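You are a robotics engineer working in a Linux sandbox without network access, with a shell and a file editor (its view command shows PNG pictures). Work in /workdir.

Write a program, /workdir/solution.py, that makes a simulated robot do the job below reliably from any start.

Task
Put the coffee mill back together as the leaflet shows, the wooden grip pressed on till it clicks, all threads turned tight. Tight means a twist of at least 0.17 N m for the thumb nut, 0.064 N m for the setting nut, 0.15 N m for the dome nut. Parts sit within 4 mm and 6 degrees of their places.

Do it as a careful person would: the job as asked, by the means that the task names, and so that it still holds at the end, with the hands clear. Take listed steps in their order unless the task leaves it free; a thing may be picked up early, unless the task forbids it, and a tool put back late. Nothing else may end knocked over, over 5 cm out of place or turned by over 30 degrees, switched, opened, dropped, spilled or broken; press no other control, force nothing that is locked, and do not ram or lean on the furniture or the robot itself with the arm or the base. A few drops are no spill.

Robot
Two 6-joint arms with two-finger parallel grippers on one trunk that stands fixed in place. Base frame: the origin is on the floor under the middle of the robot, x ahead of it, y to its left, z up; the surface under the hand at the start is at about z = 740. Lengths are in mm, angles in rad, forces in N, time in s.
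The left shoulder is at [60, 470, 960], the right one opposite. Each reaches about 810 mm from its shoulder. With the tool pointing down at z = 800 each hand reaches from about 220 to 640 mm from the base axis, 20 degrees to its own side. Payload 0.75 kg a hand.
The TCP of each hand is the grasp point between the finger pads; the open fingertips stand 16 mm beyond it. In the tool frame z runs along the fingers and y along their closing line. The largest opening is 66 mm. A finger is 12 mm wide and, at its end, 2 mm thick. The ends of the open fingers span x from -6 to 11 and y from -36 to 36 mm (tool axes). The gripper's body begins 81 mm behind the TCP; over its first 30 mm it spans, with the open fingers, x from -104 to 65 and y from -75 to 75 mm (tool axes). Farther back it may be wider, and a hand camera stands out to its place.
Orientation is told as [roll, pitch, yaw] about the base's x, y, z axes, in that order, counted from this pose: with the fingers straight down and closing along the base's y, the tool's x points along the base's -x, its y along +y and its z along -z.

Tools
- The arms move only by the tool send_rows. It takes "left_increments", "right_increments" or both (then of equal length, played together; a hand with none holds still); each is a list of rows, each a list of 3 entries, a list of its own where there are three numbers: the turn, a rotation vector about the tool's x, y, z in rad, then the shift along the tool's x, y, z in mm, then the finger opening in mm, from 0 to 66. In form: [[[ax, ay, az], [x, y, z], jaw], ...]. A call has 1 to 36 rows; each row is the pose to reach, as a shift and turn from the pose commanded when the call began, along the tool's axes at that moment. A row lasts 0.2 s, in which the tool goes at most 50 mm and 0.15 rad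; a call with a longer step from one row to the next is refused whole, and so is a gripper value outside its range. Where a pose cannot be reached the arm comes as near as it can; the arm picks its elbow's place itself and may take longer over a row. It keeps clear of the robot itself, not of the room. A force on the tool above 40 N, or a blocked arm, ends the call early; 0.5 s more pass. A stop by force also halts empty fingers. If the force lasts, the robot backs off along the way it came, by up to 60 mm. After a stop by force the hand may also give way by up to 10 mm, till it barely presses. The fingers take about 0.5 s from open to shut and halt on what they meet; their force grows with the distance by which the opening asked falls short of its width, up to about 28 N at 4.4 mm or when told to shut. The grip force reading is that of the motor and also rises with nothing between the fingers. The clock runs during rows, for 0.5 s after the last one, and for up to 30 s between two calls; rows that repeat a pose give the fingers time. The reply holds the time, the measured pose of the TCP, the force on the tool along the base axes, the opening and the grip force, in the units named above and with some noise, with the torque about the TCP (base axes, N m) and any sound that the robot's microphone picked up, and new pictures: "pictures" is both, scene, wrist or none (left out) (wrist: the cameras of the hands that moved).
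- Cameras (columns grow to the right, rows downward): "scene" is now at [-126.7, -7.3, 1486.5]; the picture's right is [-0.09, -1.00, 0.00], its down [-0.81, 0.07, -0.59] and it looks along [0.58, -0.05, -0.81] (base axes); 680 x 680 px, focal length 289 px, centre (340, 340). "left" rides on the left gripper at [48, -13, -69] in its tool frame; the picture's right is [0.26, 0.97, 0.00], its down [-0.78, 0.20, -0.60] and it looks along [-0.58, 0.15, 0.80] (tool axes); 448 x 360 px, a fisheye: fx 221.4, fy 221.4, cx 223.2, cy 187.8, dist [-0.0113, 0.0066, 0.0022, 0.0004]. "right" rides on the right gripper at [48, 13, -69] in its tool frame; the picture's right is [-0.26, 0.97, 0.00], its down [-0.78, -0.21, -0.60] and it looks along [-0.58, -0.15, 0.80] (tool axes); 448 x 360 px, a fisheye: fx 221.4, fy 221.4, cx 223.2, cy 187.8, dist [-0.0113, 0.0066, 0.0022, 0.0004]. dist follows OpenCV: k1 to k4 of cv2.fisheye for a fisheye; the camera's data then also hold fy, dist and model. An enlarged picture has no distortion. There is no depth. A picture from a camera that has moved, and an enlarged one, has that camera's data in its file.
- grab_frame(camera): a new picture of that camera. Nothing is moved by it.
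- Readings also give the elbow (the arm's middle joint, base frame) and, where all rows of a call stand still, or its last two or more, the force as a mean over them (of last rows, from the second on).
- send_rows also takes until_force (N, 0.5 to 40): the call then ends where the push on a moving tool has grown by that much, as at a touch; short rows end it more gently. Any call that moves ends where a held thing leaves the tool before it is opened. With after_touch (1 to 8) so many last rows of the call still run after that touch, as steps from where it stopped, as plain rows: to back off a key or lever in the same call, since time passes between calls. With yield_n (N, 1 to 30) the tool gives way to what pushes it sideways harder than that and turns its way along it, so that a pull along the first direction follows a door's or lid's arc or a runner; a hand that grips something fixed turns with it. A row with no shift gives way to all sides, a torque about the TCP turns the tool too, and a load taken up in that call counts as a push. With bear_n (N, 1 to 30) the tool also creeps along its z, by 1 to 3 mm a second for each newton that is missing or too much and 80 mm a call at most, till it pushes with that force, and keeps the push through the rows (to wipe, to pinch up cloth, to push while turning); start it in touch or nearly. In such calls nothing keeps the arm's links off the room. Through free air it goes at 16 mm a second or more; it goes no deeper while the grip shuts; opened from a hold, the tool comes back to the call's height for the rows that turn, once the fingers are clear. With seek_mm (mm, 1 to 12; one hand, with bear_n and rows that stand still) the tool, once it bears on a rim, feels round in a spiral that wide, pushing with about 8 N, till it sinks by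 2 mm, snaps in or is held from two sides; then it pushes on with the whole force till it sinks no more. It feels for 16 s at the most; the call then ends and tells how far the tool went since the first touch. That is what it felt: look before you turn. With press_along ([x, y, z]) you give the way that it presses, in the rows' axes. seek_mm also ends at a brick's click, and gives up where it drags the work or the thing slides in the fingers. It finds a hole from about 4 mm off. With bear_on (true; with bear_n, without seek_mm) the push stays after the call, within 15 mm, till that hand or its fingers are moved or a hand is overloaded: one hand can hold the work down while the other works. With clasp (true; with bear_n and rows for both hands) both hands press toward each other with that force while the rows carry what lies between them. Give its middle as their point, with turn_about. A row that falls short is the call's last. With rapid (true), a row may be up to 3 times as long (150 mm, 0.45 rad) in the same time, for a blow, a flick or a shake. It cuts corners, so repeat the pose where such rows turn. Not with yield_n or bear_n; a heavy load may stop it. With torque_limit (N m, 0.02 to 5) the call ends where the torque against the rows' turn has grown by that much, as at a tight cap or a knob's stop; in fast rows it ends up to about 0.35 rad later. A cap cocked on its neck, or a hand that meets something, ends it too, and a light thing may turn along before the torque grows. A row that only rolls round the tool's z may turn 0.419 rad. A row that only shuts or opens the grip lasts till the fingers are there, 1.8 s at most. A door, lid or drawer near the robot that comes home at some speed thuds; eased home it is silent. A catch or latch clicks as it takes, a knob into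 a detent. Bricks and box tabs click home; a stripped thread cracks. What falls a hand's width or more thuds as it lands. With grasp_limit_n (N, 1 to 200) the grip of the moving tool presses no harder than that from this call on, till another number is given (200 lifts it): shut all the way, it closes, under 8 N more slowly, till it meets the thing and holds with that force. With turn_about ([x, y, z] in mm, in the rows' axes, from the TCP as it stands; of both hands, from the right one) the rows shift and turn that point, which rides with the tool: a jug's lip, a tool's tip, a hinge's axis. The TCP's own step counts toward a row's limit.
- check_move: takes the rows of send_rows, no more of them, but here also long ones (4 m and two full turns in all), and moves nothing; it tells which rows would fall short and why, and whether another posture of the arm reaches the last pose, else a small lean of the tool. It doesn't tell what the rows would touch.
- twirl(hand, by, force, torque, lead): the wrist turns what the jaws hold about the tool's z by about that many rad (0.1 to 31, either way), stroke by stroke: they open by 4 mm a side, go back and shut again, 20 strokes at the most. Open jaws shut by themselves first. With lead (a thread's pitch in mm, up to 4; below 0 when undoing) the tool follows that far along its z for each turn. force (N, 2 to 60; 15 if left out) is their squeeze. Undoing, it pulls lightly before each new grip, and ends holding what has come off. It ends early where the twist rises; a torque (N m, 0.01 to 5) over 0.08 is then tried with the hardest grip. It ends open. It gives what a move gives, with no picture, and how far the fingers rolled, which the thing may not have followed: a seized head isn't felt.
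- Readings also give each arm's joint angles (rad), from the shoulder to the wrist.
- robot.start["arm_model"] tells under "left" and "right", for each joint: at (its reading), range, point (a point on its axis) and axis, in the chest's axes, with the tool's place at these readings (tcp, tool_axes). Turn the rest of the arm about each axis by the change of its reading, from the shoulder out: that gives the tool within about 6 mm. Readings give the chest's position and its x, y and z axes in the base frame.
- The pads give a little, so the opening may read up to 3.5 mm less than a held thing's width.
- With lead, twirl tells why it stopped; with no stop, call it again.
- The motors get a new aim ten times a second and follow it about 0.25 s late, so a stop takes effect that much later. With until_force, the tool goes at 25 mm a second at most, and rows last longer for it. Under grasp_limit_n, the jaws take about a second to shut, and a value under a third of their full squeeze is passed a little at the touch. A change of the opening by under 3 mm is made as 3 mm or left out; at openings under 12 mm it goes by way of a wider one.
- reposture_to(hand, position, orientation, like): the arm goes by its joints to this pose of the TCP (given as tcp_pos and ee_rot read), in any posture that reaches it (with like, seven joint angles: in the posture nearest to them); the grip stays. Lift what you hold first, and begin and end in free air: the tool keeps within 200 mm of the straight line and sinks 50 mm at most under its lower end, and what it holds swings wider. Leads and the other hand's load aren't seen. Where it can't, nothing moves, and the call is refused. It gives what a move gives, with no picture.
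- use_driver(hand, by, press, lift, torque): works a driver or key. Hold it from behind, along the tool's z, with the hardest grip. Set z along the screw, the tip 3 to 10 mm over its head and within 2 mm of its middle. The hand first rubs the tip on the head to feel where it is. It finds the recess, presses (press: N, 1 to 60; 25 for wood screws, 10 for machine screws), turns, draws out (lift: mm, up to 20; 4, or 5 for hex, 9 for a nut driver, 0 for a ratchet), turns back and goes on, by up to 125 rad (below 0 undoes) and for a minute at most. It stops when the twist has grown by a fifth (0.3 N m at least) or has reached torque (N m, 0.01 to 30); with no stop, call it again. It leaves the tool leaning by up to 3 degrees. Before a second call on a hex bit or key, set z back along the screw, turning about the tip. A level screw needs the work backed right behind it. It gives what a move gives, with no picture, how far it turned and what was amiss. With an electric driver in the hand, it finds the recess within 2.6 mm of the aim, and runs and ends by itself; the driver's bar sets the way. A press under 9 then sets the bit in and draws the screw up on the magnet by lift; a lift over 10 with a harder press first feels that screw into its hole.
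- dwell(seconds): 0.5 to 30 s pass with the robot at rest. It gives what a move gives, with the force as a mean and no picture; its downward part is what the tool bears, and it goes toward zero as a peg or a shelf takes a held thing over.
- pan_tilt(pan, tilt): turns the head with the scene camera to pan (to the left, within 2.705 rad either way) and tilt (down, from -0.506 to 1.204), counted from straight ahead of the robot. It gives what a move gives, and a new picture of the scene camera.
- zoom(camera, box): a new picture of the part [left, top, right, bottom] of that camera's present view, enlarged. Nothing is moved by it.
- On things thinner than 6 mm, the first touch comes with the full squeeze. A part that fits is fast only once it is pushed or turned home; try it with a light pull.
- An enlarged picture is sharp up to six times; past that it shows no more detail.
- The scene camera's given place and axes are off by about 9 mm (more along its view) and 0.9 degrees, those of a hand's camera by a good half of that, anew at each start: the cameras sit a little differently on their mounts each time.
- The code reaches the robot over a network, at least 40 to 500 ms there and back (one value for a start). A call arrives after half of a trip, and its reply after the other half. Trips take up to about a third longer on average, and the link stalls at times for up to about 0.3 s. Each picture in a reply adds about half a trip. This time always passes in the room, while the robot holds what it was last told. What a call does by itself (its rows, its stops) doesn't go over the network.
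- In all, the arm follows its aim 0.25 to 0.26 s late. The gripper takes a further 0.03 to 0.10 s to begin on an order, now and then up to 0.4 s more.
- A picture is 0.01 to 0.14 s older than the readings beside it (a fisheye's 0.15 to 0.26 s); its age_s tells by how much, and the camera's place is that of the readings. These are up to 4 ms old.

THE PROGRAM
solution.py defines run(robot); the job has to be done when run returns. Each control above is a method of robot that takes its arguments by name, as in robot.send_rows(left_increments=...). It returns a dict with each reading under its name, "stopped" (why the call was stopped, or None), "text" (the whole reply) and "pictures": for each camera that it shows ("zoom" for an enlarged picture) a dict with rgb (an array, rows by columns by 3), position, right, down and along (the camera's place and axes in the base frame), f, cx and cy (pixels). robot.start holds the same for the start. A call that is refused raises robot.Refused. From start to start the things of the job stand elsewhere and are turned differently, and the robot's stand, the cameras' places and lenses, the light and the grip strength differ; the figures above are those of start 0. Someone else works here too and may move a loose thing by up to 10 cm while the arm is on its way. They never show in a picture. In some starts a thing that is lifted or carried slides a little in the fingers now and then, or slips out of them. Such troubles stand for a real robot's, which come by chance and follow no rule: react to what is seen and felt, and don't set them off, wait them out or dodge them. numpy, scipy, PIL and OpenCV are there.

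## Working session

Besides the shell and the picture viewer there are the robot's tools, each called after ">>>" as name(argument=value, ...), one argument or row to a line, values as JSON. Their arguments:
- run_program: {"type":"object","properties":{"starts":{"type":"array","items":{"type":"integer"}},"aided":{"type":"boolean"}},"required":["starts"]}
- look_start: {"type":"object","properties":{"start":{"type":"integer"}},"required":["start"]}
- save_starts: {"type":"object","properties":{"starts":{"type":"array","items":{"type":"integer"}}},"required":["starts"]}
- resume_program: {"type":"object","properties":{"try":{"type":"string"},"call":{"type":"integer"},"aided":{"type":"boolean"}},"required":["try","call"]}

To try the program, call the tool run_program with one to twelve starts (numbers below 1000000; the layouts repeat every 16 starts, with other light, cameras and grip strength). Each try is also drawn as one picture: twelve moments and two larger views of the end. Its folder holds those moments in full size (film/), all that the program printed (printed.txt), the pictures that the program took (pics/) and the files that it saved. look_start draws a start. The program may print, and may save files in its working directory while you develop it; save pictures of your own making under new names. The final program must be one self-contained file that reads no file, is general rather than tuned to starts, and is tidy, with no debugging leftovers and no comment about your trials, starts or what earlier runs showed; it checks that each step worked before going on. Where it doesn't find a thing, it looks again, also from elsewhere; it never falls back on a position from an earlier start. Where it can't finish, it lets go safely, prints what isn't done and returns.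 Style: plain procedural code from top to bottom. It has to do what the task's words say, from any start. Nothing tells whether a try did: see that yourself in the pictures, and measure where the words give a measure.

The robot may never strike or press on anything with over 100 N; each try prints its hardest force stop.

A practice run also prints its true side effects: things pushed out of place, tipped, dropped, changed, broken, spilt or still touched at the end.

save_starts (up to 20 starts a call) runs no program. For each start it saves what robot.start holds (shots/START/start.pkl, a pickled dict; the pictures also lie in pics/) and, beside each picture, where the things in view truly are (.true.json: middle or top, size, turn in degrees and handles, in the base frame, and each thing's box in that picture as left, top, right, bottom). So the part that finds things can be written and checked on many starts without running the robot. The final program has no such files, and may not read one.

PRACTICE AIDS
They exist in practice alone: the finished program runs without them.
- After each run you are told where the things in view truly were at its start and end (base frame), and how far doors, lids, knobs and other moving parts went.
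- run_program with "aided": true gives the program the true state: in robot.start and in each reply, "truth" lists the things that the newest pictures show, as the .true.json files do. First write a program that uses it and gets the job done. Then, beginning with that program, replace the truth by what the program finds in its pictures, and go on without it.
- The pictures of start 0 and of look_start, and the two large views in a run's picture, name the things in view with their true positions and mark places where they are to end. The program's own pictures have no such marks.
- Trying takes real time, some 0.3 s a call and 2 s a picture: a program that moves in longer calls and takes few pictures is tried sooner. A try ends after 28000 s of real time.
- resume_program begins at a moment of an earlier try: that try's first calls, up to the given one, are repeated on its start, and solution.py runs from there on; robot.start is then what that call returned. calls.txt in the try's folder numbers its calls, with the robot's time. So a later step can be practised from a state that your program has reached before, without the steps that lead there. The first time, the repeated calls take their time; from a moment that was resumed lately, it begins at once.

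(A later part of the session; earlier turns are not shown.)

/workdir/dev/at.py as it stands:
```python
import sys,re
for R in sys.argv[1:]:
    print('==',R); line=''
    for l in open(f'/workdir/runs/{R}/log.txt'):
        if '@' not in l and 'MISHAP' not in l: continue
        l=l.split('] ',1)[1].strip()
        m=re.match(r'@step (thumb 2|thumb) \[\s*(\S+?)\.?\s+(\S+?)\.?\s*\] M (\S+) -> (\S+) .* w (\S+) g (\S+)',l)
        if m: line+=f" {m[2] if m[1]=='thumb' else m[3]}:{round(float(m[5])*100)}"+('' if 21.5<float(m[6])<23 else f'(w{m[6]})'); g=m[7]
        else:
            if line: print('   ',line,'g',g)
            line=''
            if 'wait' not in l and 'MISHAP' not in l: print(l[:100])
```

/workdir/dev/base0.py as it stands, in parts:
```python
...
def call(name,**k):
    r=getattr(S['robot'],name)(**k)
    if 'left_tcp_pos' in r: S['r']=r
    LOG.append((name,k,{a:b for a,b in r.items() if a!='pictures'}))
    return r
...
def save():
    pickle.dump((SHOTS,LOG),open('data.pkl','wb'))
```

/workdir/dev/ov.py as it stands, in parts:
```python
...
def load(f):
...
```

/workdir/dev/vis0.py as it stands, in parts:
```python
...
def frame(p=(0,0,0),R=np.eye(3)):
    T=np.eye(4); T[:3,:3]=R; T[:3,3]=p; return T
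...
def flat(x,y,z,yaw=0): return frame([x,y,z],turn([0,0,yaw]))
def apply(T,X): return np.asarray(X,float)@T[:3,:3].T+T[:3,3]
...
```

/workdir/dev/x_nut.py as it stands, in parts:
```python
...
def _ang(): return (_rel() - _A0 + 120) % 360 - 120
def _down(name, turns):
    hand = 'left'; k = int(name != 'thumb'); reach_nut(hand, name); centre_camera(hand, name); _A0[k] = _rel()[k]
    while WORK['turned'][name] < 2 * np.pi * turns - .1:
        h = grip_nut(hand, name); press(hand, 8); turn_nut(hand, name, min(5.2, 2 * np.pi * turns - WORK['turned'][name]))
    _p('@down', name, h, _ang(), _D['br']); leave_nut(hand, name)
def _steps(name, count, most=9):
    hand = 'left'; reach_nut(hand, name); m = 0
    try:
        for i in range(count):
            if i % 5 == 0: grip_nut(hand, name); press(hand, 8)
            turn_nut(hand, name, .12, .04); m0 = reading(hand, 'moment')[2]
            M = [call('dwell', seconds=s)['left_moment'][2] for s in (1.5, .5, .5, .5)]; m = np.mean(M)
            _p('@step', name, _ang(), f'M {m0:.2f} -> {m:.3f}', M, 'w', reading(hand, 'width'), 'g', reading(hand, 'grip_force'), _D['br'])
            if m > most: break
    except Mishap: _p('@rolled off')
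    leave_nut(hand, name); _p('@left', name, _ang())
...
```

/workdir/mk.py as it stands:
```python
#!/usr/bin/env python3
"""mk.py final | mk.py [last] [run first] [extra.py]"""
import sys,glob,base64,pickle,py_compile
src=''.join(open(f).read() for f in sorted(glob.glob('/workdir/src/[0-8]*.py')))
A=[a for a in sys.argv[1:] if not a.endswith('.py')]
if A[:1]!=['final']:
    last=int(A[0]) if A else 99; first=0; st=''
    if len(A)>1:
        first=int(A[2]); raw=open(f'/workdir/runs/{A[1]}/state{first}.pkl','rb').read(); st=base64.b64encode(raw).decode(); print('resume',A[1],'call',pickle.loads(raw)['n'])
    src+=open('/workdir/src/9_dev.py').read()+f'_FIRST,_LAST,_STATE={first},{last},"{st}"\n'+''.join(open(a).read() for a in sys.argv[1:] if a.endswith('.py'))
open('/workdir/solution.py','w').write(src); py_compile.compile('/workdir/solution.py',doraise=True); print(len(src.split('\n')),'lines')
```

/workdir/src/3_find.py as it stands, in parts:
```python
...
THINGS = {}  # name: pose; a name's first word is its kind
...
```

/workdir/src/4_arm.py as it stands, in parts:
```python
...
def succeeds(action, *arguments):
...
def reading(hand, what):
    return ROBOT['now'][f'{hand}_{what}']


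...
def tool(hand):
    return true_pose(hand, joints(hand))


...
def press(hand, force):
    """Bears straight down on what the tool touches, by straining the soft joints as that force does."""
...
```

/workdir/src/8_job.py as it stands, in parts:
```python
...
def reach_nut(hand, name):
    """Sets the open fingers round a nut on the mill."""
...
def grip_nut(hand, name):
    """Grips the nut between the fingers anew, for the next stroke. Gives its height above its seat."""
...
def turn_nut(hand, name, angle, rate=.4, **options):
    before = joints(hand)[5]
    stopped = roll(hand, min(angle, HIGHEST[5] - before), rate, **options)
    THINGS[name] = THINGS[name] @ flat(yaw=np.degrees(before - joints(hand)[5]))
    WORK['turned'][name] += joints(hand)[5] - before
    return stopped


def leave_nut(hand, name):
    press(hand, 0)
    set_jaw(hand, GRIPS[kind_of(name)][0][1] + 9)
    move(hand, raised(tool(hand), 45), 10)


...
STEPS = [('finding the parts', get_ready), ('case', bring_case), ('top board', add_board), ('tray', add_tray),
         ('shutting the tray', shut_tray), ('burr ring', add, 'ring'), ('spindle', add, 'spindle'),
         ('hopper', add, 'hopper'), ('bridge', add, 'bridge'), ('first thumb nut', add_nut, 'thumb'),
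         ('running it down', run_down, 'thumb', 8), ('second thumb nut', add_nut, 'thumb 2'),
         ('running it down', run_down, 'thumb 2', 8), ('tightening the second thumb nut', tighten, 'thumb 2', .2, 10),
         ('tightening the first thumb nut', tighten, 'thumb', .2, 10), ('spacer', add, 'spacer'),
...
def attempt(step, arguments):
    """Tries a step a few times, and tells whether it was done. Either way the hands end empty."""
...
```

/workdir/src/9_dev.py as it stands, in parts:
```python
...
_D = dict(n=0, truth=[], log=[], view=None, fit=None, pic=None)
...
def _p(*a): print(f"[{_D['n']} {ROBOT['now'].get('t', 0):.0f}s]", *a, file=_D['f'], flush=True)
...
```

```bash
cd /workdir
ls runs/055_start0/pics | tail -8; grep -n -B1 -A14 "def finger_slices" src/1_shapes.py; grep -n "FINGER" src/1_shapes.py; sed -n 194,203p src/1_shapes.py; grep -h "grip_nut" runs/053_start{22,34,43}/log.txt | awk '{print $NF}' | tr '\n' ' '
```

```text
574_zoom.json
574_zoom.png
577_zoom.json
577_zoom.png
579_zoom.json
579_zoom.png
582_zoom.json
582_zoom.png
174-
175:def finger_slices(sections, side=1):
176-    """Convex pieces of a finger, between cross sections given as (z, x from, x to, y from, y to)."""
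177-    return [np.vstack([grid(s[1:3], s[3:], s[:1]) for s in pair]) * [1, side, 1]
178-            for pair in zip(sections, sections[1:])]
179-
180-
181-# Each part stands on z = 0 of its own frame. The case's front faces -x and its studs lie on the y axis.
182-SHAPES = {
183-    'case': mesh(case_solids()),
184-    'studs': mesh([stud(-1), stud(1)]),
185-    'board': mesh([box(-62, 62, -62, 62, 0, 7.4), hole(20.9, 7.4), hole(3.9, 7.4, 50), hole(3.9, 7.4, -50)]),
186-    'tray': mesh(tray_solids()),
187-    'hopper': mesh([lathe([(27.3, 0), (30.4, 0), (30.4, 7), (43.1, 31.7), (39.9, 31.7), (27.3, 7), (27.3, 0)], 48)]),
188-    'ring': mesh([lathe([(15.3, 0), (20.1, 0), (20.1, 19.7), (26, 19.7), (26, 24.7), (15.3, 24.7), (15.3, 0)], 40)]),
189-    'bridge': mesh([box(-9, 9, -61, 61, 0, 5.8), hole(4.5, 5.8), hole(3.75, 5.8, 50), hole(3.75, 5.8, -50)]),
204:FINGERTIPS = {side: fingertip(side) for side in (1, -1)}
205:FINGER_OUTLINE = [(17, -3, 11, -1, 3), (-27, -19, 24, 3.5, 23), (-50, -28, 33, 6.3, 31), (-80, -28, 31, 7, 33)]
206:FINGERS = {side: mesh([hull(piece) for piece in finger_slices(FINGER_OUTLINE, side)]) for side in (1, -1)}
    'thumb': mesh([lathe([(0, 4), (12.5, 4), (12.5, 12.9), (0, 12.9)], 12), prism(7, 4, 32), hole(3.3, 12.9)]),
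    'dome': mesh([prism(12.6, 11, 8), lathe([(9.55, 11.02), (9.5, 11.02), (8.9, 13.9), (7.3, 16.4), (4.7, 18.2),
                                             (2.5, 19), (0, 19.3)], 24), hole(4.3, 9)]),
    'grip': mesh([lathe([(0, 0), (8.9, 0), (8.9, 20.9), (12.6, 21.9), (14.1, 23.2), (13.8, 31.7), (13, 33.5),
                         (11, 35.3), (0, 37)])]),
    'spacer': mesh([tube(8, 4.5, 11.9)]),
    'collar': mesh([tube(9, 4.4, 8)]),
    'rest': mesh([box(-42.4, 42.4, 21, 29, 0, 9.5), box(-42.4, 42.4, -29, -21, 0, 9.5),
                  box(-5.8, 5.8, -21, 21, 0, 3.5)]),
}
22.2 22.2 22.6 22.6 22.6 22.2 22.6 22.6 24.1 24.1 24.1 22.6 22.2 24.1 24.1 24.1 24.1 22.6 22.6 22.6 30.7 31.4 30.7 31.1 30.7 31.1 30.7 31.1 30.7 31.1 30.7 31.1 22.2 22.2 22.2 22.2 22.2 22.2 22.2 22.2 22.2 22.2 22.2 22.4 22.7 22.4 22.7 22.7 22.7 22.7 22.7 22.4 22.4 22.4 23.8 23.0 23.0 22.7 22.7 22.4 22.4 30.8 31.9 31.6 30.8 32.9 30.8 32.1 31.6 22.1 22.1 22.1 22.1 22.1 22.1 22.1 22.1 22.1 22.1 22.0 22.0 22.2 23.6 23.8 23.8 23.8 22.4 22.0 22.0 22.0 22.4 22.0 22.0 22.6 22.2 23.2 23.4 22.0 22.2 31.2 31.0 32.9 30.6 32.9 30.8 30.8 32.9 30.6 22.0 22.2 22.2 22.2 22.2 22.2 22.0 22.0 22.0 22.0 
```

```bash
cd /workdir; grep -n "mill\b" runs/055_start0/log.txt | sed -n '3,20p' | cut -c1-80 | tr '\n' ';' | cut -c1-600; ls runs/055_start0/pics/*.png | head -150 | tail -75 | xargs -n1 basename | tr '\n' ' '; sed -n '/^def fingertip/,/^$/p' src/1_shapes.py; grep -n "'setting'" src/1_shapes.py
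```

```text
75:[127 205s] mill [-1.3 -2.1 -0.5 -0.2  0.5  0. ] cas 0.64/418 thu 0.94/166;79:[145 222s] mill [ 2.5 -2.2 -7.9  0.2 -0.4 -1.9] cas 0.75/324 thu 0.95/160;82:[147 224s] mill [-1.2 -1.2  8.3 -0.1 -0.5  3.6] cas 0.56/391 thu 0.38/173;86:[152 228s] mill [ 0.3  1.2 -0.9 -0.1  0.3 -1.7] cas 0.64/381 thu 0.94/150;92:[174 252s] mill [-0.9  1.5  0.1  0.3  0.8  2.2] cas 0.57/394 thu 0.97/159;98:[194 276s] mill [-0.8  1.7 -0.8 -0.2  0.3  0.6] cas 0.56/411 thu 0.96/158;103:[205 292s] mill [-0.5  1.1 -1.2  1.6 -0.   1.1] cas 0.64/406 thu 0.96/159;108:[215 306s] mill [-1.3  2.8 -0.5 -2.  -0.2  0.9] cas 0.59
026_left.png 028_left.png 031_left.png 033_left.png 036_left.png 040_right.png 044_zoom.png 047_zoom.png 051_zoom.png 052_right.png 055_right.png 057_right.png 060_right.png 062_right.png 065_right.png 068_scene.png 071_zoom.png 104_zoom.png 108_zoom.png 123_zoom.png 124_zoom.png 149_zoom.png 152_zoom.png 171_zoom.png 173_zoom.png 174_zoom.png 179_zoom.png 202_zoom.png 224_zoom.png 236_zoom.png 247_zoom.png 259_zoom.png 281_zoom.png 293_zoom.png 299_zoom.png 306_zoom.png 329_zoom.png 338_zoom.png 344_zoom.png 351_zoom.png 357_zoom.png 363_zoom.png 368_zoom.png 377_zoom.png 383_zoom.png 390_zoom.png 396_zoom.png 402_zoom.png 406_zoom.png 419_zoom.png 425_zoom.png 431_zoom.png 438_zoom.png 444_zoom.png 448_zoom.png 461_zoom.png 467_zoom.png 473_zoom.png 479_zoom.png 485_zoom.png 490_zoom.png 500_zoom.png 506_zoom.png 512_zoom.png 519_zoom.png 525_zoom.png 529_zoom.png 552_zoom.png 558_zoom.png 564_zoom.png 570_zoom.png 574_zoom.png 577_zoom.png 579_zoom.png 582_zoom.png def fingertip(side):
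    """The forked end of a finger, whose pad lies at y = 0 of the tool."""
    inner = [(9, 0, 15.7), (-1.3, 0, 15.7), (-20.2, 5.2, -36), (-10, 5.2, -36), (1.5, 2, -4.6), (12.3, 5.2, -36),
             (25.4, 5.2, -36)]
    outer = [(9, 1.1, 15.7), (-1.3, 1.1, 15.7), (-20.7, 24.4, -36), (-10, 24.4, -36), (1.5, 9, -4.6),
             (12.3, 25.1, -36), (18.4, 25.1, -36)]
    faces = [(0, 4, 1), (1, 4, 3), (1, 3, 2), (0, 5, 4), (0, 6, 5)]
    faces += [(a + 7, c + 7, b + 7) for a, b, c in faces]
    for a in range(7):
        faces += [(a, (a + 1) % 7, (a + 1) % 7 + 7), (a, (a + 1) % 7 + 7, a + 7)]
    solid = np.array(inner + outer) * [1, side, 1], np.array(faces)[:, ::-side]
    return mesh([solid], [(0, 1), (1, 2), (3, 4), (4, 5), (0, 6), (7, 13), (8, 9), (7, 8)])

193:    'setting': mesh([prism(17, 9.9, 10), hole(4.3, 9.9)]),
```

```bash
cd /workdir; python3 - <<'E'
from PIL import Image
ims=[Image.open(f'runs/055_start0/pics/{n}_zoom.png').resize((520,520)) for n in ('171','224','344')]
W=Image.new('RGB',(1560,520))
for i,m in enumerate(ims): W.paste(m,(520*i,0))
W.save('/tmp/a.png')
E
```

```text
(no output)
```

View /tmp/a.png

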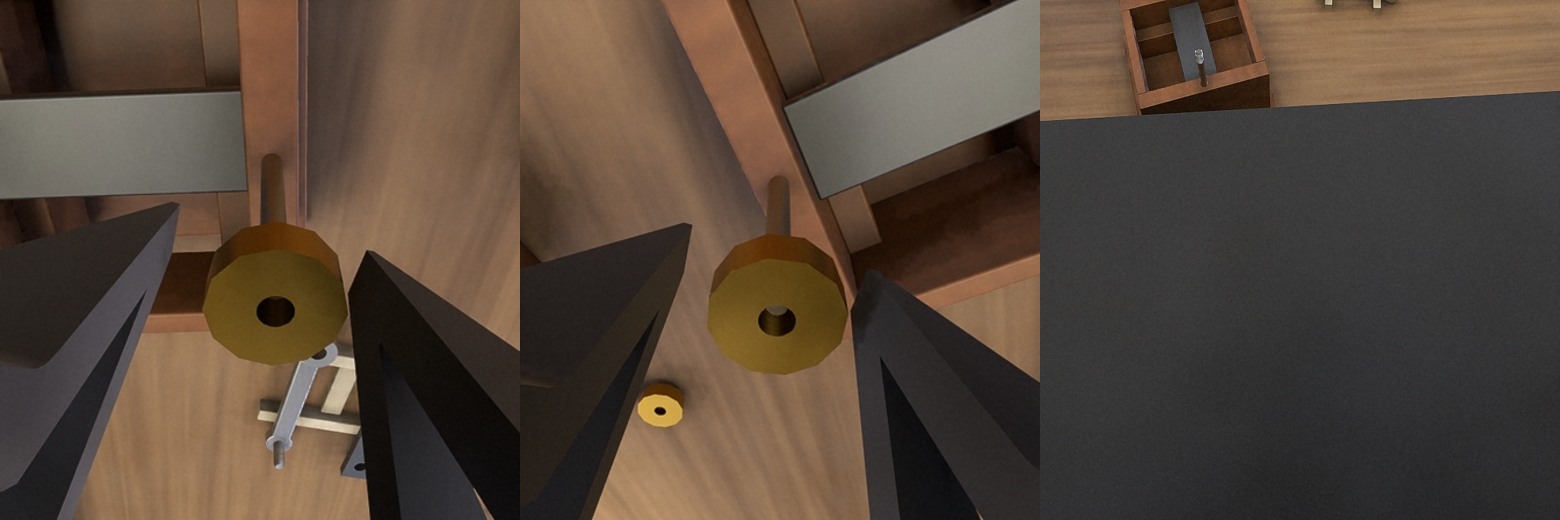

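```bash
cd /workdir; python3 - <<'E'
s=open('dev/x_nut.py').read()
head=s[:s.index('def _steps')]
open('dev/x_cap.py','w').write(head+'''
_OFF = [0, 0, 0]
_ng = nut_grip
def nut_grip(hand, name):
    p = _ng(hand, name); return p @ flat(yaw=_OFF[2]) @ frame([-_OFF[0], 0, _OFF[1]])
def _flat(hand, name):
    W = []
    for a in (0, 15, 30):
        _OFF[2] = a
        try: grip_nut(hand, name)
        except Mishap: continue
        W.append(reading(hand, 'width'))
        if W[-1] < 22.85: break
    return W
def _main(robot):
    for _, step, *a in STEPS[:3]: attempt(step, a)
    attempt(add_nut, ['thumb']); _down('thumb', 5.8); hand, name = 'left', 'thumb'
    reach_nut(hand, name)
    for dx, dz in ((2, 0), (2, 0), (2, 0), (2, 0), (2, 0), (4, 0), (0, 0), (6, 0), (2, 0), (4, -2), (4, 3), (4, 0), (0, 0), (2, 0), (6, 0)):
        _D['mis'] = 0; _OFF[:2] = dx, dz; out = []
        try:
            W = _flat(hand, name); press(hand, 8); a0 = _ang()[0]
            out += [W, 'at', apply(inv(tool(hand)) @ THINGS[name], [0, 0, 7]), a0]
            for i in range(7 if _D.get('stuck') else 6):
                turn_nut(hand, name, .06 if _D.get('stuck') else .12, .04); m0 = reading(hand, 'moment')[2]
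                M = np.mean([call('dwell', seconds=s)['left_moment'][2] for s in (1., .5)])
                out.append(f"{m0*100:.0f}/{M*100:.0f}w{reading(hand, 'width')}")
                if reading(hand, 'width') < 21: break
            a1 = _ang()[0]; out.append(a1)
            if a1 > -8: _D['stuck'] = 1
        except Mishap as e: out.append(str(e)[:40])
        _p('@cap', dx, dz, *out)
        if not succeeds(press, hand, 0): press(hand, 0)
    leave_nut(hand, name)
''')
E
./mk.py 26 dev/x_cap.py
```

```text
2247 lines
```

>>> run_program(
  starts=[0,7,8,22],
  aided=true,
)

```text
start 0: the program ran to its end; ended at 1185 s after 1012 calls; force stops 0; side effects: none; picture: runs/056_start0/film.png
truly, at the start (base frame, mm): mill case middle [587.0, -48.0, 812.0], turned -91.0 degrees; grounds tray middle [486.0, 79.0, 757.0], turned -75.0 degrees; top board middle [671.0, 154.0, 754.0], turned -108.0 degrees; burr ring middle [544.0, -182.0, 752.0], turned -63.0 degrees; burr spindle middle [472.0, -231.0, 797.0], turned -118.0 degrees; red hopper middle [645.0, -235.0, 756.0], turned -97.0 degrees; iron bridge middle [391.0, -112.0, 753.0], turned -98.0 degrees; white spacer middle [524.0, 191.0, 746.0], turned -58.0 degrees; mill crank middle [338.0, -104.0, 761.0], turned -98.0 degrees; brass collar middle [510.0, -338.0, 744.0], turned -81.0 degrees; thumb nut middle [385.0, 69.0, 746.0], turned -109.0 degrees; thumb nut middle [412.0, 189.0, 746.0], turned -99.0 degrees; setting nut middle [578.0, 271.0, 745.0], turned -91.0 degrees; dome nut middle [566.0, -308.0, 749.0], turned -69.0 degrees; wooden grip middle [619.0, -355.0, 759.0], turned -96.0 degrees; bridge rest middle [364.0, -108.0, 745.0], turned -98.0 degrees
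truly, at the end (base frame, mm): mill case middle [400.0, 153.0, 812.0], turned -151.0 degrees; grounds tray middle [486.0, 79.0, 757.0], turned -75.0 degrees; top board middle [400.0, 152.0, 829.0], turned 28.0 degrees; burr ring middle [544.0, -182.0, 752.0], turned -63.0 degrees; burr spindle middle [472.0, -231.0, 797.0], turned -118.0 degrees; red hopper middle [645.0, -235.0, 756.0], turned -97.0 degrees; iron bridge middle [391.0, -112.0, 753.0], turned -98.0 degrees; white spacer middle [524.0, 191.0, 746.0], turned -58.0 degrees; mill crank middle [338.0, -104.0, 761.0], turned -98.0 degrees; thumb nut middle [356.0, 129.0, 877.0], turned 28.0 degrees; thumb nut middle [534.0, 248.0, 746.0], turned -130.0 degrees; setting nut middle [578.0, 271.0, 745.0], turned -91.0 degrees; dome nut middle [566.0, -308.0, 749.0], turned -69.0 degrees; wooden grip middle [619.0, -355.0, 759.0], turned -96.0 degrees; bridge rest middle [364.0, -108.0, 745.0], turned -98.0 degrees; blue xylophone bar middle [445.0, 440.0, 745.0], turned -92.0 degrees
calls 1012 cpu 20 MB 286

start 7: the program ran to its end; ended at 580 s after 321 calls; force stops 0; side effects: mill nut1 is still touched; picture: runs/056_start7/film.png
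truly, at the start (base frame, mm): mill case middle [647.0, -65.0, 812.0], turned -94.0 degrees; grounds tray middle [426.0, -20.0, 757.0], turned -82.0 degrees; top board middle [679.0, 136.0, 754.0], turned -60.0 degrees; burr ring middle [541.0, -180.0, 752.0], turned -93.0 degrees; burr spindle middle [586.0, -254.0, 797.0], turned -100.0 degrees; red hopper middle [672.0, -222.0, 756.0], turned -74.0 degrees; iron bridge middle [459.0, -195.0, 753.0], turned -81.0 degrees; white spacer middle [536.0, 55.0, 746.0], turned -104.0 degrees; mill crank middle [406.0, -202.0, 761.0], turned -81.0 degrees; brass collar middle [546.0, -251.0, 744.0], turned -87.0 degrees; thumb nut middle [565.0, 256.0, 746.0], turned -85.0 degrees; thumb nut middle [328.0, 146.0, 746.0], turned -54.0 degrees; setting nut middle [557.0, 146.0, 745.0], turned -108.0 degrees; dome nut middle [551.0, -338.0, 749.0], turned -80.0 degrees; wooden grip middle [704.0, -336.0, 759.0], turned -85.0 degrees; bridge rest middle [433.0, -199.0, 745.0], turned -81.0 degrees
truly, at the end (base frame, mm): mill case middle [265.0, 10.0, 812.0], turned 6.0 degrees; grounds tray middle [458.0, -25.0, 757.0], turned 0.0 degrees; top board middle [265.0, 11.0, 830.0], turned -174.0 degrees; burr ring middle [541.0, -180.0, 752.0], turned -93.0 degrees; burr spindle middle [586.0, -254.0, 797.0], turned -100.0 degrees; red hopper middle [672.0, -222.0, 756.0], turned -74.0 degrees; iron bridge middle [459.0, -195.0, 753.0], turned -81.0 degrees; white spacer middle [536.0, 55.0, 746.0], turned -104.0 degrees; mill crank middle [406.0, -202.0, 761.0], turned -81.0 degrees; thumb nut middle [565.0, 256.0, 746.0], turned -85.0 degrees; thumb nut middle [314.0, 15.0, 882.0], turned -164.0 degrees; setting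 nut middle [557.0, 146.0, 745.0], turned -108.0 degrees; dome nut middle [551.0, -338.0, 749.0], turned -80.0 degrees; wooden grip middle [704.0, -336.0, 759.0], turned -85.0 degrees; bridge rest middle [433.0, -199.0, 745.0], turned -81.0 degrees; board rest middle [677.0, 135.0, 745.0], turned -60.0 degrees
h = grip_nut(hand, name); press(hand, 8); turn_nut(hand, name, min(5.2, 2 * np.pi * turns - WORK['turned'][name]))
  File "solution.py", line 2042, in <lambda>
    old = _G[name]; _G[name] = lambda *a, **k: f(old, *a, **k)
                                               ~^^^^^^^^^^^^^^
  File "solution.py", line 2144, in _
    r = old(hand, name, *a); _p('grip_nut', f'h={r:.2f}', 'miss', change_to(tool(hand), nut_grip(hand, name)) * [1, 1, 1, 57, 57, 57], 'w', reading(hand, 'width')); return r
  File "solution.py", line 1857, in grip_nut
    raise Mishap(f'the fingers did not close on the {name} nut as they should')
<run_path>.Mishap: the fingers did not close on the thumb nut as they should

calls 321 cpu 16 MB 286

start 8: the program ran to its end; ended at 1272 s after 983 calls; force stops 0; side effects: none; picture: runs/056_start8/film.png
truly, at the start (base frame, mm): mill case middle [578.0, -54.0, 812.0], turned -97.0 degrees; grounds tray middle [472.0, 68.0, 757.0], turned -96.0 degrees; top board middle [646.0, 149.0, 754.0], turned -73.0 degrees; burr ring middle [573.0, -178.0, 752.0], turned -86.0 degrees; burr spindle middle [595.0, -263.0, 797.0], turned -79.0 degrees; red hopper middle [675.0, -202.0, 756.0], turned -89.0 degrees; iron bridge middle [497.0, -220.0, 753.0], turned -112.0 degrees; white spacer middle [472.0, 163.0, 746.0], turned -63.0 degrees; mill crank middle [448.0, -199.0, 761.0], turned -112.0 degrees; brass collar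 middle [589.0, -382.0, 744.0], turned -82.0 degrees; thumb nut middle [394.0, 150.0, 746.0], turned -121.0 degrees; thumb nut middle [433.0, 222.0, 746.0], turned -109.0 degrees; setting nut middle [610.0, 268.0, 745.0], turned -80.0 degrees; dome nut middle [419.0, -307.0, 749.0], turned -114.0 degrees; wooden grip middle [517.0, -325.0, 759.0], turned -93.0 degrees; bridge rest middle [472.0, -210.0, 745.0], turned -112.0 degrees
truly, at the end (base frame, mm): mill case middle [285.0, 52.0, 812.0], turned -1.0 degrees; grounds tray middle [472.0, 68.0, 757.0], turned -96.0 degrees; top board middle [284.0, 52.0, 829.0], turned 179.0 degrees; burr ring middle [573.0, -178.0, 752.0], turned -86.0 degrees; burr spindle middle [595.0, -263.0, 797.0], turned -79.0 degrees; red hopper middle [675.0, -202.0, 756.0], turned -89.0 degrees; iron bridge middle [497.0, -220.0, 753.0], turned -112.0 degrees; white spacer middle [472.0, 163.0, 746.0], turned -63.0 degrees; mill crank middle [448.0, -199.0, 761.0], turned -112.0 degrees; brass collar middle [589.0, -382.0, 744.0], turned -82.0 degrees; thumb nut middle [394.0, 150.0, 746.0], turned -121.0 degrees; setting nut middle [610.0, 268.0, 745.0], turned -80.0 degrees; dome nut middle [419.0, -307.0, 749.0], turned -114.0 degrees; wooden grip middle [517.0, -325.0, 759.0], turned -93.0 degrees; bridge rest middle [472.0, -210.0, 745.0], turned -112.0 degrees; board rest middle [646.0, 148.0, 745.0], turned -73.0 degrees
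Setback: stopped in row 1 (left hand): the held thing left the tool; the commanded pose is now the measured one.
calls 983 cpu 19 MB 285

start 22: the program ran to its end; ended at 1400 s after 1104 calls; force stops 0; side effects: none; picture: runs/056_start22/film.png
truly, at the start (base frame, mm): mill case middle [658.0, -57.0, 812.0], turned -92.0 degrees; grounds tray middle [462.0, 29.0, 757.0], turned -84.0 degrees; top board middle [692.0, 156.0, 754.0], turned -88.0 degrees; burr ring middle [538.0, -196.0, 752.0], turned -70.0 degrees; burr spindle middle [521.0, -269.0, 797.0], turned -58.0 degrees; red hopper middle [641.0, -196.0, 756.0], turned -77.0 degrees; iron bridge middle [427.0, -162.0, 753.0], turned -56.0 degrees; white spacer middle [459.0, 127.0, 746.0], turned -79.0 degrees; mill crank middle [382.0, -192.0, 761.0], turned -56.0 degrees; brass collar middle [564.0, -404.0, 744.0], turned -124.0 degrees; thumb nut middle [396.0, 98.0, 746.0], turned -122.0 degrees; thumb nut middle [550.0, 247.0, 746.0], turned -84.0 degrees; setting nut middle [591.0, 182.0, 745.0], turned -74.0 degrees; dome nut middle [518.0, -325.0, 749.0], turned -59.0 degrees; wooden grip middle [653.0, -345.0, 759.0], turned -81.0 degrees; bridge rest middle [405.0, -177.0, 745.0], turned -56.0 degrees
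truly, at the end (base frame, mm): mill case middle [245.0, 24.0, 812.0], turned 10.0 degrees; grounds tray middle [462.0, 29.0, 757.0], turned -84.0 degrees; top board middle [246.0, 24.0, 829.0], turned -170.0 degrees; burr ring middle [538.0, -196.0, 752.0], turned -70.0 degrees; burr spindle middle [521.0, -269.0, 797.0], turned -58.0 degrees; red hopper middle [641.0, -196.0, 756.0], turned -77.0 degrees; iron bridge middle [427.0, -162.0, 753.0], turned -56.0 degrees; white spacer middle [459.0, 127.0, 746.0], turned -79.0 degrees; mill crank middle [382.0, -192.0, 761.0], turned -56.0 degrees; brass collar middle [564.0, -404.0, 744.0], turned -124.0 degrees; thumb nut middle [294.0, 33.0, 877.0], turned 176.0 degrees; thumb nut middle [550.0, 247.0, 746.0], turned -84.0 degrees; setting nut middle [591.0, 182.0, 745.0], turned -74.0 degrees; dome nut middle [518.0, -325.0, 749.0], turned -59.0 degrees; wooden grip middle [653.0, -345.0, 759.0], turned -81.0 degrees; bridge rest middle [405.0, -177.0, 745.0], turned -56.0 degrees
calls 1104 cpu 20 MB 286
```

```bash
cd /workdir; for s in 0 8 22; do echo == $s; grep "@" runs/056_start$s/log.txt | cut -d' ' -f3- | cut -c1-190; done; echo; tail -22 runs/056_start7/log.txt | cut -c1-170
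```

```text
== 0
@down thumb 117.14174535814107 [229.  nan] [750.0, 756.0]
@cap 2 0 [23.0, 24.0, 22.3] at [ 2.   0.2 11.4] 226.0 11/4w22.3 10/4w22.3 9/9w22.3 6/4w22.3 7/6w22.3 7/4w22.1 -94.0
@cap 2 0 [24.0, 23.0, 24.0] at [ 2.4  0.1 12. ] -93.0 11/8w24.0 8/11w24.0 10/10w24.0 11/10w24.0 12/8w24.0 10/10w24.0 -52.0
@cap 2 0 [22.3] at [ 1.6  0.3 11.7] -49.0 10/9w22.3 9/7w22.3 12/12w22.3 16/17w22.3 27/22w22.3 29/26w22.3 -8.0
@cap 2 0 [24.0, 22.8] at [ 2.4  0.8 11.7] -7.0 29/25w22.1 32/26w22.1 51/44w22.6 43/37w22.8 42/37w23.5 34/30w23.8 0.0
@cap 2 0 [23.3, 23.3, 24.0] at [ 1.8  0.1 11.4] 0.0 23/14w24.0 19/12w23.8 17/7w23.5 11/4w23.3 4/0w22.6 17/12w22.3 36/29w22.3 0.0
@cap 4 0 [23.5, 23.3, 24.0] at [ 4.5 -0.4 10.6] 0.0 22/18w23.8 19/14w23.5 16/11w23.5 9/6w22.8 5/-1w22.6 15/14w22.1 47/41w22.3 0.0
@cap 0 0 [23.0, 22.8] at [ 0.3 -0.1 10.6] 0.0 39/34w23.0 36/34w23.3 33/25w23.5 10/13w23.3 11/7w22.8 11/5w22.1 16/12w21.8 0.0
@cap 6 0 [23.3, 23.3, 24.0] at [ 5.3  0.3 11.4] 0.0 23/16w24.0 19/12w23.8 16/10w23.5 10/6w23.0 -1/-7w22.3 26/20w22.1 40/34w22.1 0.0
@cap 2 0 [23.3, 23.3, 24.0] at [ 2.7 -0.2 10.2] 0.0 27/19w24.0 13/12w23.8 11/13w23.5 10/6w23.0 5/-2w22.8 16/8w22.3 36/32w22.1 0.0
@cap 4 -2 [23.3] at [ 5.2 -1.5  8.7] nan 5/8w33.4 3/6w33.4 3/5w33.4 6/4w33.4 1/3w33.4 7/6w33.4 5/6w33.4 nan
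@cap 4 3 [] at [ 7.5 -4.5  0. ] nan 7/8w33.4 8/6w33.4 2/7w33.4 6/4w33.4 7/6w33.4 7/6w33.4 5/6w33.4 nan
@cap 4 0 [] at [ 5.2 -9.4 -6.5] nan 7/7w33.4 5/4w33.4 0/4w33.4 1/4w33.4 10/8w33.4 10/3w33.4 3/5w33.4 nan
@cap 0 0 [] at [  6.7 -12.8 -15.4] nan 3/6w33.4 7/7w33.4 7/4w33.4 7/2w33.4 6/5w33.4 3/4w33.4 7/8w33.4 nan
@cap 2 0 [] at [  9.2 -11.6 -25. ] nan 6/7w33.4 7/4w33.4 5/3w33.4 2/4w33.4 3/4w33.4 5/4w33.4 1/2w33.4 nan
@cap 6 0 [] at [ 11.9 -14.4 -33.2] nan 7/5w33.4 8/9w33.4 5/5w33.4 8/6w33.4 3/2w33.4 8/3w33.4 7/6w33.4 nan
== 8
@down thumb 116.01431762218363 [-69.  nan] [750.0, 756.0]
@cap 2 0 [23.9, 22.4] at [ 2.4  0.4 12.1] -75.0 7/7w22.3 13/8w22.3 9/10w22.3 9/10w22.3 8/8w22.3 9/7w22.3 -34.0
@cap 2 0 [22.4] at [ 2.9 -1.4 13. ] -39.0 8/5w22.3 9/5w22.3 11/6w22.3 7/3w22.3 17/8w22.3 21/22w22.3 0.0
@cap 2 0 [23.9, 23.0, 23.0] at [ 2.3 -0.6 10.2] 0.0 -4/-10w22.5 17/9w22.2 26/20w22.2 24/20w22.2 31/23w22.2 32/26w22.2 33/30w22.2 15.0
@cap 2 0 [23.9, 22.8] at [ 2.5  0.1 10. ] 14.0 -1/-2w22.4 27/22w22.3 44/32w22.4 50/35w22.5 49/38w22.6 37/28w22.7 43/40w22.9 16.0
@cap 2 0 [22.2] at [ 2.   0.4 10.9] 15.0 26/19w22.2 33/27w22.3 33/26w22.5 29/20w22.6 -5/4w0.0 14.0
@cap 4 0 [] at [ 8.7  0.8 15.6] 16.0 9/6w0.0 16.0
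@cap 0 0 [] at [ 0.2 -0.6  5.3] nan 2/3w33.0 1/4w33.0 8/2w33.0 7/4w33.0 7/3w33.0 3/3w33.0 6/6w33.0 nan
@cap 6 0 [] at [ 0.9 -5.8 -4.8] nan 3/0w33.0 5/3w33.0 2/3w33.0 5/6w33.0 4/4w33.0 2/3w33.0 8/4w33.0 nan
@cap 2 0 [] at [  1.1  -6.4 -11.7] nan 3/2w33.0 5/5w32.8 6/3w32.9 8/7w32.8 7/8w32.9 6/5w32.9 -1/6w33.0 nan
@cap 4 -2 [] at [  3.1  -5.7 -14. ] nan 10/6w33.0 5/4w32.8 8/5w32.8 7/4w32.7 9/6w33.0 10/6w32.9 8/6w33.1 nan
@cap 4 3 [] at [  6.8  -2.7 -14. ] nan 8/4w33.0 8/4w32.6 8/7w32.7 9/8w33.2 11/7w33.1 6/7w33.1 7/8w33.1 nan
@cap 4 0 [] at [ 10.4  -2.6 -14. ] nan 10/5w33.0 9/8w33.1 7/7w33.1 3/8w33.1 27/20w33.7 30/20w33.7 26/20w33.7 nan
@cap 0 0 [] at [ 12.4  -0.6 -14.2] nan 10/4w33.0 9/8w33.0 8/8w33.0 10/7w33.1 4/10w33.0 10/6w33.2 20/14w33.6 nan
@cap 2 0 [] at [ 14.6   2.6 -14.1] nan 9/6w33.0 9/7w33.0 8/8w33.1 10/6w33.0 7/6w33.1 10/4w33.1 18/20w33.5 nan
@cap 6 0 [] at [ 17.7   9.2 -14.4] nan 7/4w33.1 4/5w33.1 3/6w33.2 8/7w33.2 9/6w33.1 9/13w33.4 20/22w33.9 nan
== 22
@down thumb 116.61432775345338 [233.  nan] [750.0, 756.0]
@cap 2 0 [22.9, 24.1, 22.2] at [ 1.3 -0.7 13.2] 230.0 10/6w22.2 8/9w22.2 5/4w22.2 12/6w22.2 6/4w22.2 9/8w22.2 -91.0
@cap 2 0 [22.2] at [ 2.2  0.5 13.4] -95.0 6/6w22.2 6/8w22.2 7/7w22.2 9/7w22.2 10/8w22.2 4/6w22.2 -56.0
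@cap 2 0 [22.9, 24.1, 22.2] at [ 2.1  0.3 12. ] -59.0 10/5w22.2 8/7w22.2 9/9w22.2 8/9w22.2 12/8w22.2 8/8w22.2 -18.0
@cap 2 0 [24.1, 22.2] at [ 2.1  0.5 12.4] -23.0 10/5w22.2 15/12w22.2 18/16w22.2 26/21w22.2 31/26w22.2 37/33w22.2 12.0
@cap 2 0 [22.9, 22.9, 24.1] at [ 2.1  0.5 12.2] 11.0 20/17w24.1 17/10w23.7 12/7w23.7 10/6w23.3 -5/-10w22.6 10/8w22.2 27/28w22.2 12.0
@cap 4 0 [23.3, 22.9, 24.1] at [ 4.4 -0.3 10.4] 12.0 21/20w24.1 18/15w23.7 8/8w23.7 6/2w23.3 3/-2w22.9 10/4w22.6 36/25w22.2 12.0
@cap 0 0 [22.6] at [-0.4  0.4 10.9] 12.0 14/9w22.2 14/11w22.2 28/22w22.2 38/31w22.6 34/33w22.6 31/28w22.9 21/19w22.9 12.0
@cap 6 0 [22.9, 22.9, 24.1] at [ 6.4  0.5 11.3] 12.0 19/16w24.1 17/10w23.7 14/9w23.7 8/4w23.3 -3/-1w22.6 15/11w22.2 38/28w22.2 12.0
@cap 2 0 [22.9, 22.9, 24.1] at [ 2.1  0.4 12.3] 12.0 19/14w23.7 16/10w23.7 11/8w23.7 -3/-8w22.9 3/-2w22.6 17/12w22.2 34/27w22.2 12.0
@cap 4 -2 [22.9, 22.9, 24.1] at [ 4.5 -0.3 15.6] 12.0 17/14w24.1 21/11w23.7 14/8w23.7 6/2w23.3 -1/-8w22.6 8/5w22.6 32/30w22.6 12.0
@cap 4 3 [22.9, 22.9, 24.1] at [ 4.9 -0.4  8.2] 11.0 20/13w24.1 17/12w23.7 10/10w23.7 8/4w23.3 7/-2w22.6 6/2w22.6 29/27w22.2 11.0
@cap 4 0 [22.9, 23.3, 24.1] at [ 4.6 -0.7 12.8] 12.0 18/18w24.1 17/12w23.7 14/7w23.3 6/2w22.9 -2/-4w22.6 21/14w22.6 40/36w22.6 12.0
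@cap 0 0 [22.6] at [-0.2  0.1 11.4] 12.0 11/3w22.2 16/11w22.2 31/25w22.2 35/32w22.6 32/28w22.6 30/28w22.9 22/18w22.9 12.0
@cap 2 0 [22.9, 22.9, 24.1] at [ 2.8 -0.2 10.8] 12.0 21/14w24.1 15/12w23.7 15/11w23.7 8/2w23.3 -3/-11w22.6 12/4w22.2 33/28w22.2 12.0
@cap 6 0 [22.9, 23.3, 24.1] at [ 6.5 -0.1 11.9] 12.0 16/13w24.1 17/12w23.7 12/11w23.7 5/5w23.3 -3/-6w22.6 17/10w22.2 38/30w22.2 12.0

[272 502s]    . thumb [313.1   5.5 876.2] y2 ERR[ 3.1 -0.5 -0.3] dy0.2 t0.1/0
[272 502s] centre [ 0.  -1.4  0. ]
[277 507s] mill [ 0.7 -0.1 -0.3 -0.1  0.   0.3] cas 0.53/10 boa 0.86/162 thu 0.95/155
[277 507s]    . case [263.6   3.2 739.6] y93 ERR[ 3.9 -1.7 -0.3] dy0.7 t0.3/0
[277 507s]    . thumb [313.9   5.  876. ] y2 ERR[ 4.  -1.  -0.6] dy-0.2 t0.1/0
[288 522s] glide True -0.7 at0 [ 0.3 -0.6 -0.2] end [ 0.3 -0.6 -0.2  1. ]
[290 525s] grip_nut h=120.12 miss [ 0.5 -0.4 -0.6 -0.3 -0.3  0.3] w 23.8
[292 530s] turn False q6 2.59 [ 2.3  0.9 -0.9] Mz 0.07 Fz 5.0 w 23.9
[296 537s] mill [ 0.1  0.1  0.3 -0.   0.1 -0.1] cas 0.56/13 boa 0.89/161 thu 0.87/151
[296 537s]    . case [263.7   3.3 739.9] y93 ERR[ 4.2 -1.5 -0. ] dy0.7 t0.4/0
[296 537s]    . thumb [314.    5.3 875.4] y74 ERR[ 4.1 -1.7 -1.2] dy0.4 t0.3/0
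[301 544s] grip_nut h=119.50 miss [ 0.3  0.7  0.5 -0.1  0.2  0.7] w 23.9
[303 550s] turn False q6 2.60 [ 1.5  0.4 -1. ] Mz 0.08 Fz 6.1 w 23.8
[307 557s] mill [ 0.1  0.7  0.3  0.  -0.2  0.1] cas 0.38/11 boa 0.88/162 thu 0.91/153
[307 557s]    . case [263.8   4.  740.2] y93 ERR[ 4.  -0.9  0.3] dy0.7 t0.2/0
[307 557s]    . thumb [313.9   5.8 874.7] y164 ERR[ 3.9 -1.2 -0.8] dy-0.1 t0.2/0
[310 562s] grip_nut h=118.90 miss [ 0.2 -0.1  1.2 -0.1  0.6  0.6] w 23.9
[312 566s] turn False q6 2.59 [ 2.3  0.6 -1. ] Mz 0.06 Fz 3.6 w 23.8
[316 573s] mill [-0.3  0.5 -0.1 -0.1  0.2  0.3] cas 0.53/12 boa 0.89/161 thu 0.88/152
[316 573s]    . case [263.5   4.5 740.1] y93 ERR[ 4.9 -1.3  0.2] dy1.1 t0.4/0
[316 573s]    . thumb [313.7   6.5 874.1] y-105 ERR[ 4.8 -1.5 -0.4] dy0.8 t0.2/0
[321 580s] MISHAP the fingers did not close on the thumb nut as they should
```

```bash
cd /workdir; grep -m3 -B7 MISHAP runs/056_start0/log.txt | cut -c1-170 | head -30; python3 - <<'E'
import pickle
for R,a,b in (('056_start7',314,322),('055_start2',318,327)):
    for n,c,r in pickle.load(open(f'/workdir/runs/{R}/calls.pkl','rb')):
        if a<=n<=b and 'left_width' in r: print(n,c,round(r['t'],1),r['left_tcp_pos'],r['left_width'],r['left_grip_force'],r['left_force'])
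E
tail -4 runs/055_start2/log.txt | cut -c1-170
```

```text
[771 925s] turn False q6 -1.43 [-1.   0.4 -0.3] Mz 0.36 Fz 7.5 w 22.3
[774 928s] @cap 2 0 [23.3, 23.3, 24.0] at [ 2.7 -0.2 10.2] 0.0 27/19w24.0 13/12w23.8 11/13w23.5 10/6w23.0 5/-2w22.8 16/8w22.3 36/32w22.1 0.0
[779 933s] mill [-0.3 -2.4  1.  -0.4 -0.   2.1] cas 0.82/33 boa 0.90/157 thu 0.95/160
[779 933s]    . case [243.3  77.  741.3] y98 ERR[2.9 1.5 1.4] dy2.8 t0.5/0
[779 933s]    . thumb [292.1  85.1 872. ] y123 ERR[2.1 4.1 1.5] dy3.1 t0.5/0
[789 942s] glide True -0.7 at0 [ 0.1 -0.6  0. ] end [ 0.1 -0.6  0.   2. ]
[791 944s] grip_nut h=116.26 miss [ 0.1 -0.2 -0.2 -0.6 -0.6 -0.2] w 23.3
[795 948s] MISHAP the mill is not where it was
[795 948s] mill [0. 0. 0. 0. 0. 0.] 0.12857142857142856
[795 948s]    . case [243.3  77.  741.3] y98 ERR[-157.1  -75.5    1.4] dy158.8 t0.5/0
[795 948s]    . thumb [292.1  85.1 872. ] y123 ERR[-63.9 -43.9   1.5] dy5.1 t0.5/0
[799 951s] MISHAP the mill is not where it was
--
[805 958s] turn False q6 -1.78 [-0.2  0.1 -0.2] Mz 0.03 Fz 0.3 w 33.4
[808 961s] turn False q6 -1.72 [-0.1  0.3 -0.1] Mz 0.03 Fz 0.3 w 33.4
[811 965s] turn False q6 -1.66 [-0.4  0.6 -0.2] Mz 0.06 Fz 1.2 w 33.4
[814 969s] turn False q6 -1.60 [-0.2 -0.1 -0.2] Mz 0.01 Fz 0.3 w 33.4
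[817 973s] turn False q6 -1.54 [ 0.6 -0.4 -0. ] Mz 0.07 Fz 1.1 w 33.4
[820 976s] turn False q6 -1.48 [-0.4 -0.4 -0.1] Mz 0.05 Fz 1.6 w 33.4
[823 979s] @cap 4 -2 [23.3] at [ 5.2 -1.5  8.7] nan 5/8w33.4 3/6w33.4 3/5w33.4 6/4w33.4 1/3w33.4 7/6w33.4 5/6w33.4 nan
[828 984s] MISHAP the mill is not where it was
314 send_rows 569.5 [312.7, 12.0, 892.7] 32.8 0.1 [2.2, -3.6, -0.9]
315 send_rows 573.0 [313.5, 11.8, 893.0] 32.8 0.0 [1.0, -2.8, -0.1]
317 send_rows 575.0 [313.9, 11.3, 892.6] 32.8 0.0 [3.0, -5.2, 0.7]
318 send_rows 576.3 [310.2, 13.5, 892.8] 32.8 0.1 [-0.9, 2.7, -0.7]
319 send_rows 577.5 [309.7, 12.7, 893.0] 32.8 0.0 [-1.9, 3.0, -0.6]
320 send_rows 578.7 [311.1, 10.9, 892.9] 32.8 0.0 [1.6, -2.5, 0.0]
321 send_rows 580.2 [309.7, 10.3, 893.4] 16.2 31.9 [0.8, -1.5, 0.1]
318 send_rows 483.0 [305.1, -7.8, 911.0] 33.7 0.2 [1.0, -2.1, 0.4]
319 send_rows 484.0 [305.0, -8.3, 910.0] 33.7 0.1 [3.2, -5.5, 0.6]
320 send_rows 484.9 [304.8, -8.6, 909.9] 33.7 0.2 [3.1, -3.9, 1.3]
321 send_rows 485.8 [304.1, -8.6, 908.8] 33.7 0.0 [3.6, -4.8, 1.5]
322 send_rows 486.7 [304.2, -8.3, 908.0] 33.7 0.1 [1.8, -2.5, 0.5]
323 send_rows 487.6 [304.2, -8.4, 907.9] 33.7 0.1 [2.1, -3.8, -0.3]
324 send_rows 488.6 [303.6, -7.5, 904.5] 33.7 0.2 [2.0, -3.7, 0.0]
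325 send_rows 489.5 [303.5, -7.4, 903.8] 33.7 0.1 [2.4, -6.0, 0.3]
326 send_rows 490.8 [301.4, -8.2, 903.0] 0.0 26.0 [2.1, -5.1, -0.4]
[317 481s]    . case [260.6   5.5 742.6] y86 ERR[-1.6 -8.3  2.6] dy-0.4 t1.4/0
[317 481s]    . thumb [308.7  -3.8 881.9] y-170 ERR[ -3.3 -13.    9.4] dy-1.1 t1.7/0
[324 489s] glide True -0.7 at0 [-0.1  0.4  0.4] end [-0.1  0.4  0.4  0. ]
[326 491s] MISHAP the fingers did not close on the thumb nut as they should
```

```bash
cd /workdir; python3 - <<'E'
import pickle
for n,c,r in pickle.load(open('/workdir/runs/056_start0/calls.pkl','rb')):
    if 786<=n<=799:
        print(n,c,*([round(r['t'],1),r['left_tcp_pos'],r['left_width'],r['left_grip_force'],r['left_force'],r['left_moment']] if 'left_width' in r else []),[(t['name'],t['centre'],t['yaw'],t['tilt']) for t in r.get('truth') or [] if t['name']=='mill case'])
E
ls runs/056_start0/pics/*.png | xargs -n1 basename | tr '\n' ' ' | tail -c 900; grep -n "" runs/056_start0/calls.txt | sed -n '860,880p' | cut -c1-120
```

```text
786 send_rows 939.9 [290.1, 79.7, 895.2] 33.4 0.1 [0.5, -2.6, -0.4] [0.06, 0.08, 0.01] []
787 send_rows 940.7 [289.9, 80.1, 894.1] 33.4 0.2 [1.8, -2.1, 1.4] [0.06, 0.02, 0.03] []
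788 send_rows 941.6 [289.8, 80.5, 893.0] 33.4 0.0 [0.2, -1.7, 1.4] [0.02, 0.05, 0.02] []
789 send_rows 942.4 [289.7, 80.4, 892.0] 33.4 0.1 [0.7, -1.7, 2.0] [0.03, 0.03, 0.01] []
790 send_rows 943.2 [289.6, 80.5, 891.9] 33.4 0.0 [0.9, -1.9, -0.2] [0.05, 0.02, 0.04] []
791 send_rows 944.5 [289.8, 80.7, 891.8] 23.3 27.8 [-1.2, 1.6, 0.3] [-0.11, -0.03, -0.06] []
792 send_rows 945.7 [289.9, 80.7, 891.8] 23.3 27.7 [-1.3, 0.7, -2.1] [-0.07, 0.01, 0.1] []
793 send_rows 946.9 [292.1, 81.4, 892.4] 33.4 0.0 [0.4, 0.1, -1.2] [-0.02, -0.05, -0.07] []
794 send_rows 947.8 [292.0, 80.6, 892.3] 33.4 0.1 [0.7, -2.6, 0.5] [0.07, 0.02, 0.07] []
795 zoom [('mill case', [400.0, 153.0, 812.0], -151.0, 0)]
796 send_rows 949.3 [292.2, 80.0, 892.5] 33.4 0.0 [0.5, -1.7, -0.9] [0.08, 0.04, 0.03] []
797 send_rows 950.3 [292.2, 80.0, 892.5] 33.4 0.0 [1.3, -1.8, 0.0] [0.07, 0.06, 0.0] []
798 send_rows 951.1 [292.0, 80.4, 892.5] 33.4 0.1 [-0.7, 0.5, -0.3] [-0.08, 0.0, 0.07] []
799 zoom [('mill case', [400.0, 153.0, 812.0], -151.0, 0)]
ng 300_zoom.png 311_zoom.png 323_zoom.png 332_zoom.png 348_zoom.png 354_zoom.png 374_zoom.png 382_zoom.png 391_zoom.png 398_zoom.png 418_zoom.png 423_zoom.png 432_zoom.png 440_zoom.png 446_zoom.png 466_zoom.png 471_zoom.png 476_zoom.png 496_zoom.png 501_zoom.png 508_zoom.png 513_zoom.png 532_zoom.png 538_zoom.png 546_zoom.png 553_zoom.png 559_zoom.png 582_zoom.png 587_zoom.png 595_zoom.png 615_zoom.png 620_zoom.png 643_zoom.png 648_zoom.png 668_zoom.png 682_zoom.png 705_zoom.png 710_zoom.png 729_zoom.png 735_zoom.png 742_zoom.png 764_zoom.png 770_zoom.png 789_zoom.png 797_zoom.png 804_zoom.png 827_zoom.png 832_zoom.png 848_zoom.png 852_zoom.png 854_zoom.png 877_zoom.png 882_zoom.png 886_zoom.png 890_zoom.png 892_zoom.png 915_zoom.png 920_zoom.png 924_zoom.png 928_zoom.png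 930_zoom.png 952_zoom.png 957_zoom.png 961_zoom.png 966_zoom.png 968_zoom.png 990_zoom.png 995_zoom.png 999_zoom.png 860:860 1019.1 s zoom
861:861 1020.5 s send_rows
862:862 1021.7 s send_rows
863:863 1022.7 s send_rows
864:864 1023.8 s send_rows
865:865 1023.9 s zoom
866:866 1025.2 s send_rows
867:867 1026.3 s send_rows
868:868 1027.1 s send_rows
869:869 1027.2 s zoom
870:870 1028.6 s send_rows
871:871 1029.7 s send_rows
872:872 1030.5 s send_rows
873:873 1030.6 s zoom
874:874 1032.0 s send_rows
875:875 1032.1 s zoom
876:876 1033.2 s send_rows
877:877 1034.8 s dwell
878:878 1036.0 s dwell
879:879 1037.1 s send_rows
880:880 1038.7 s dwell
```

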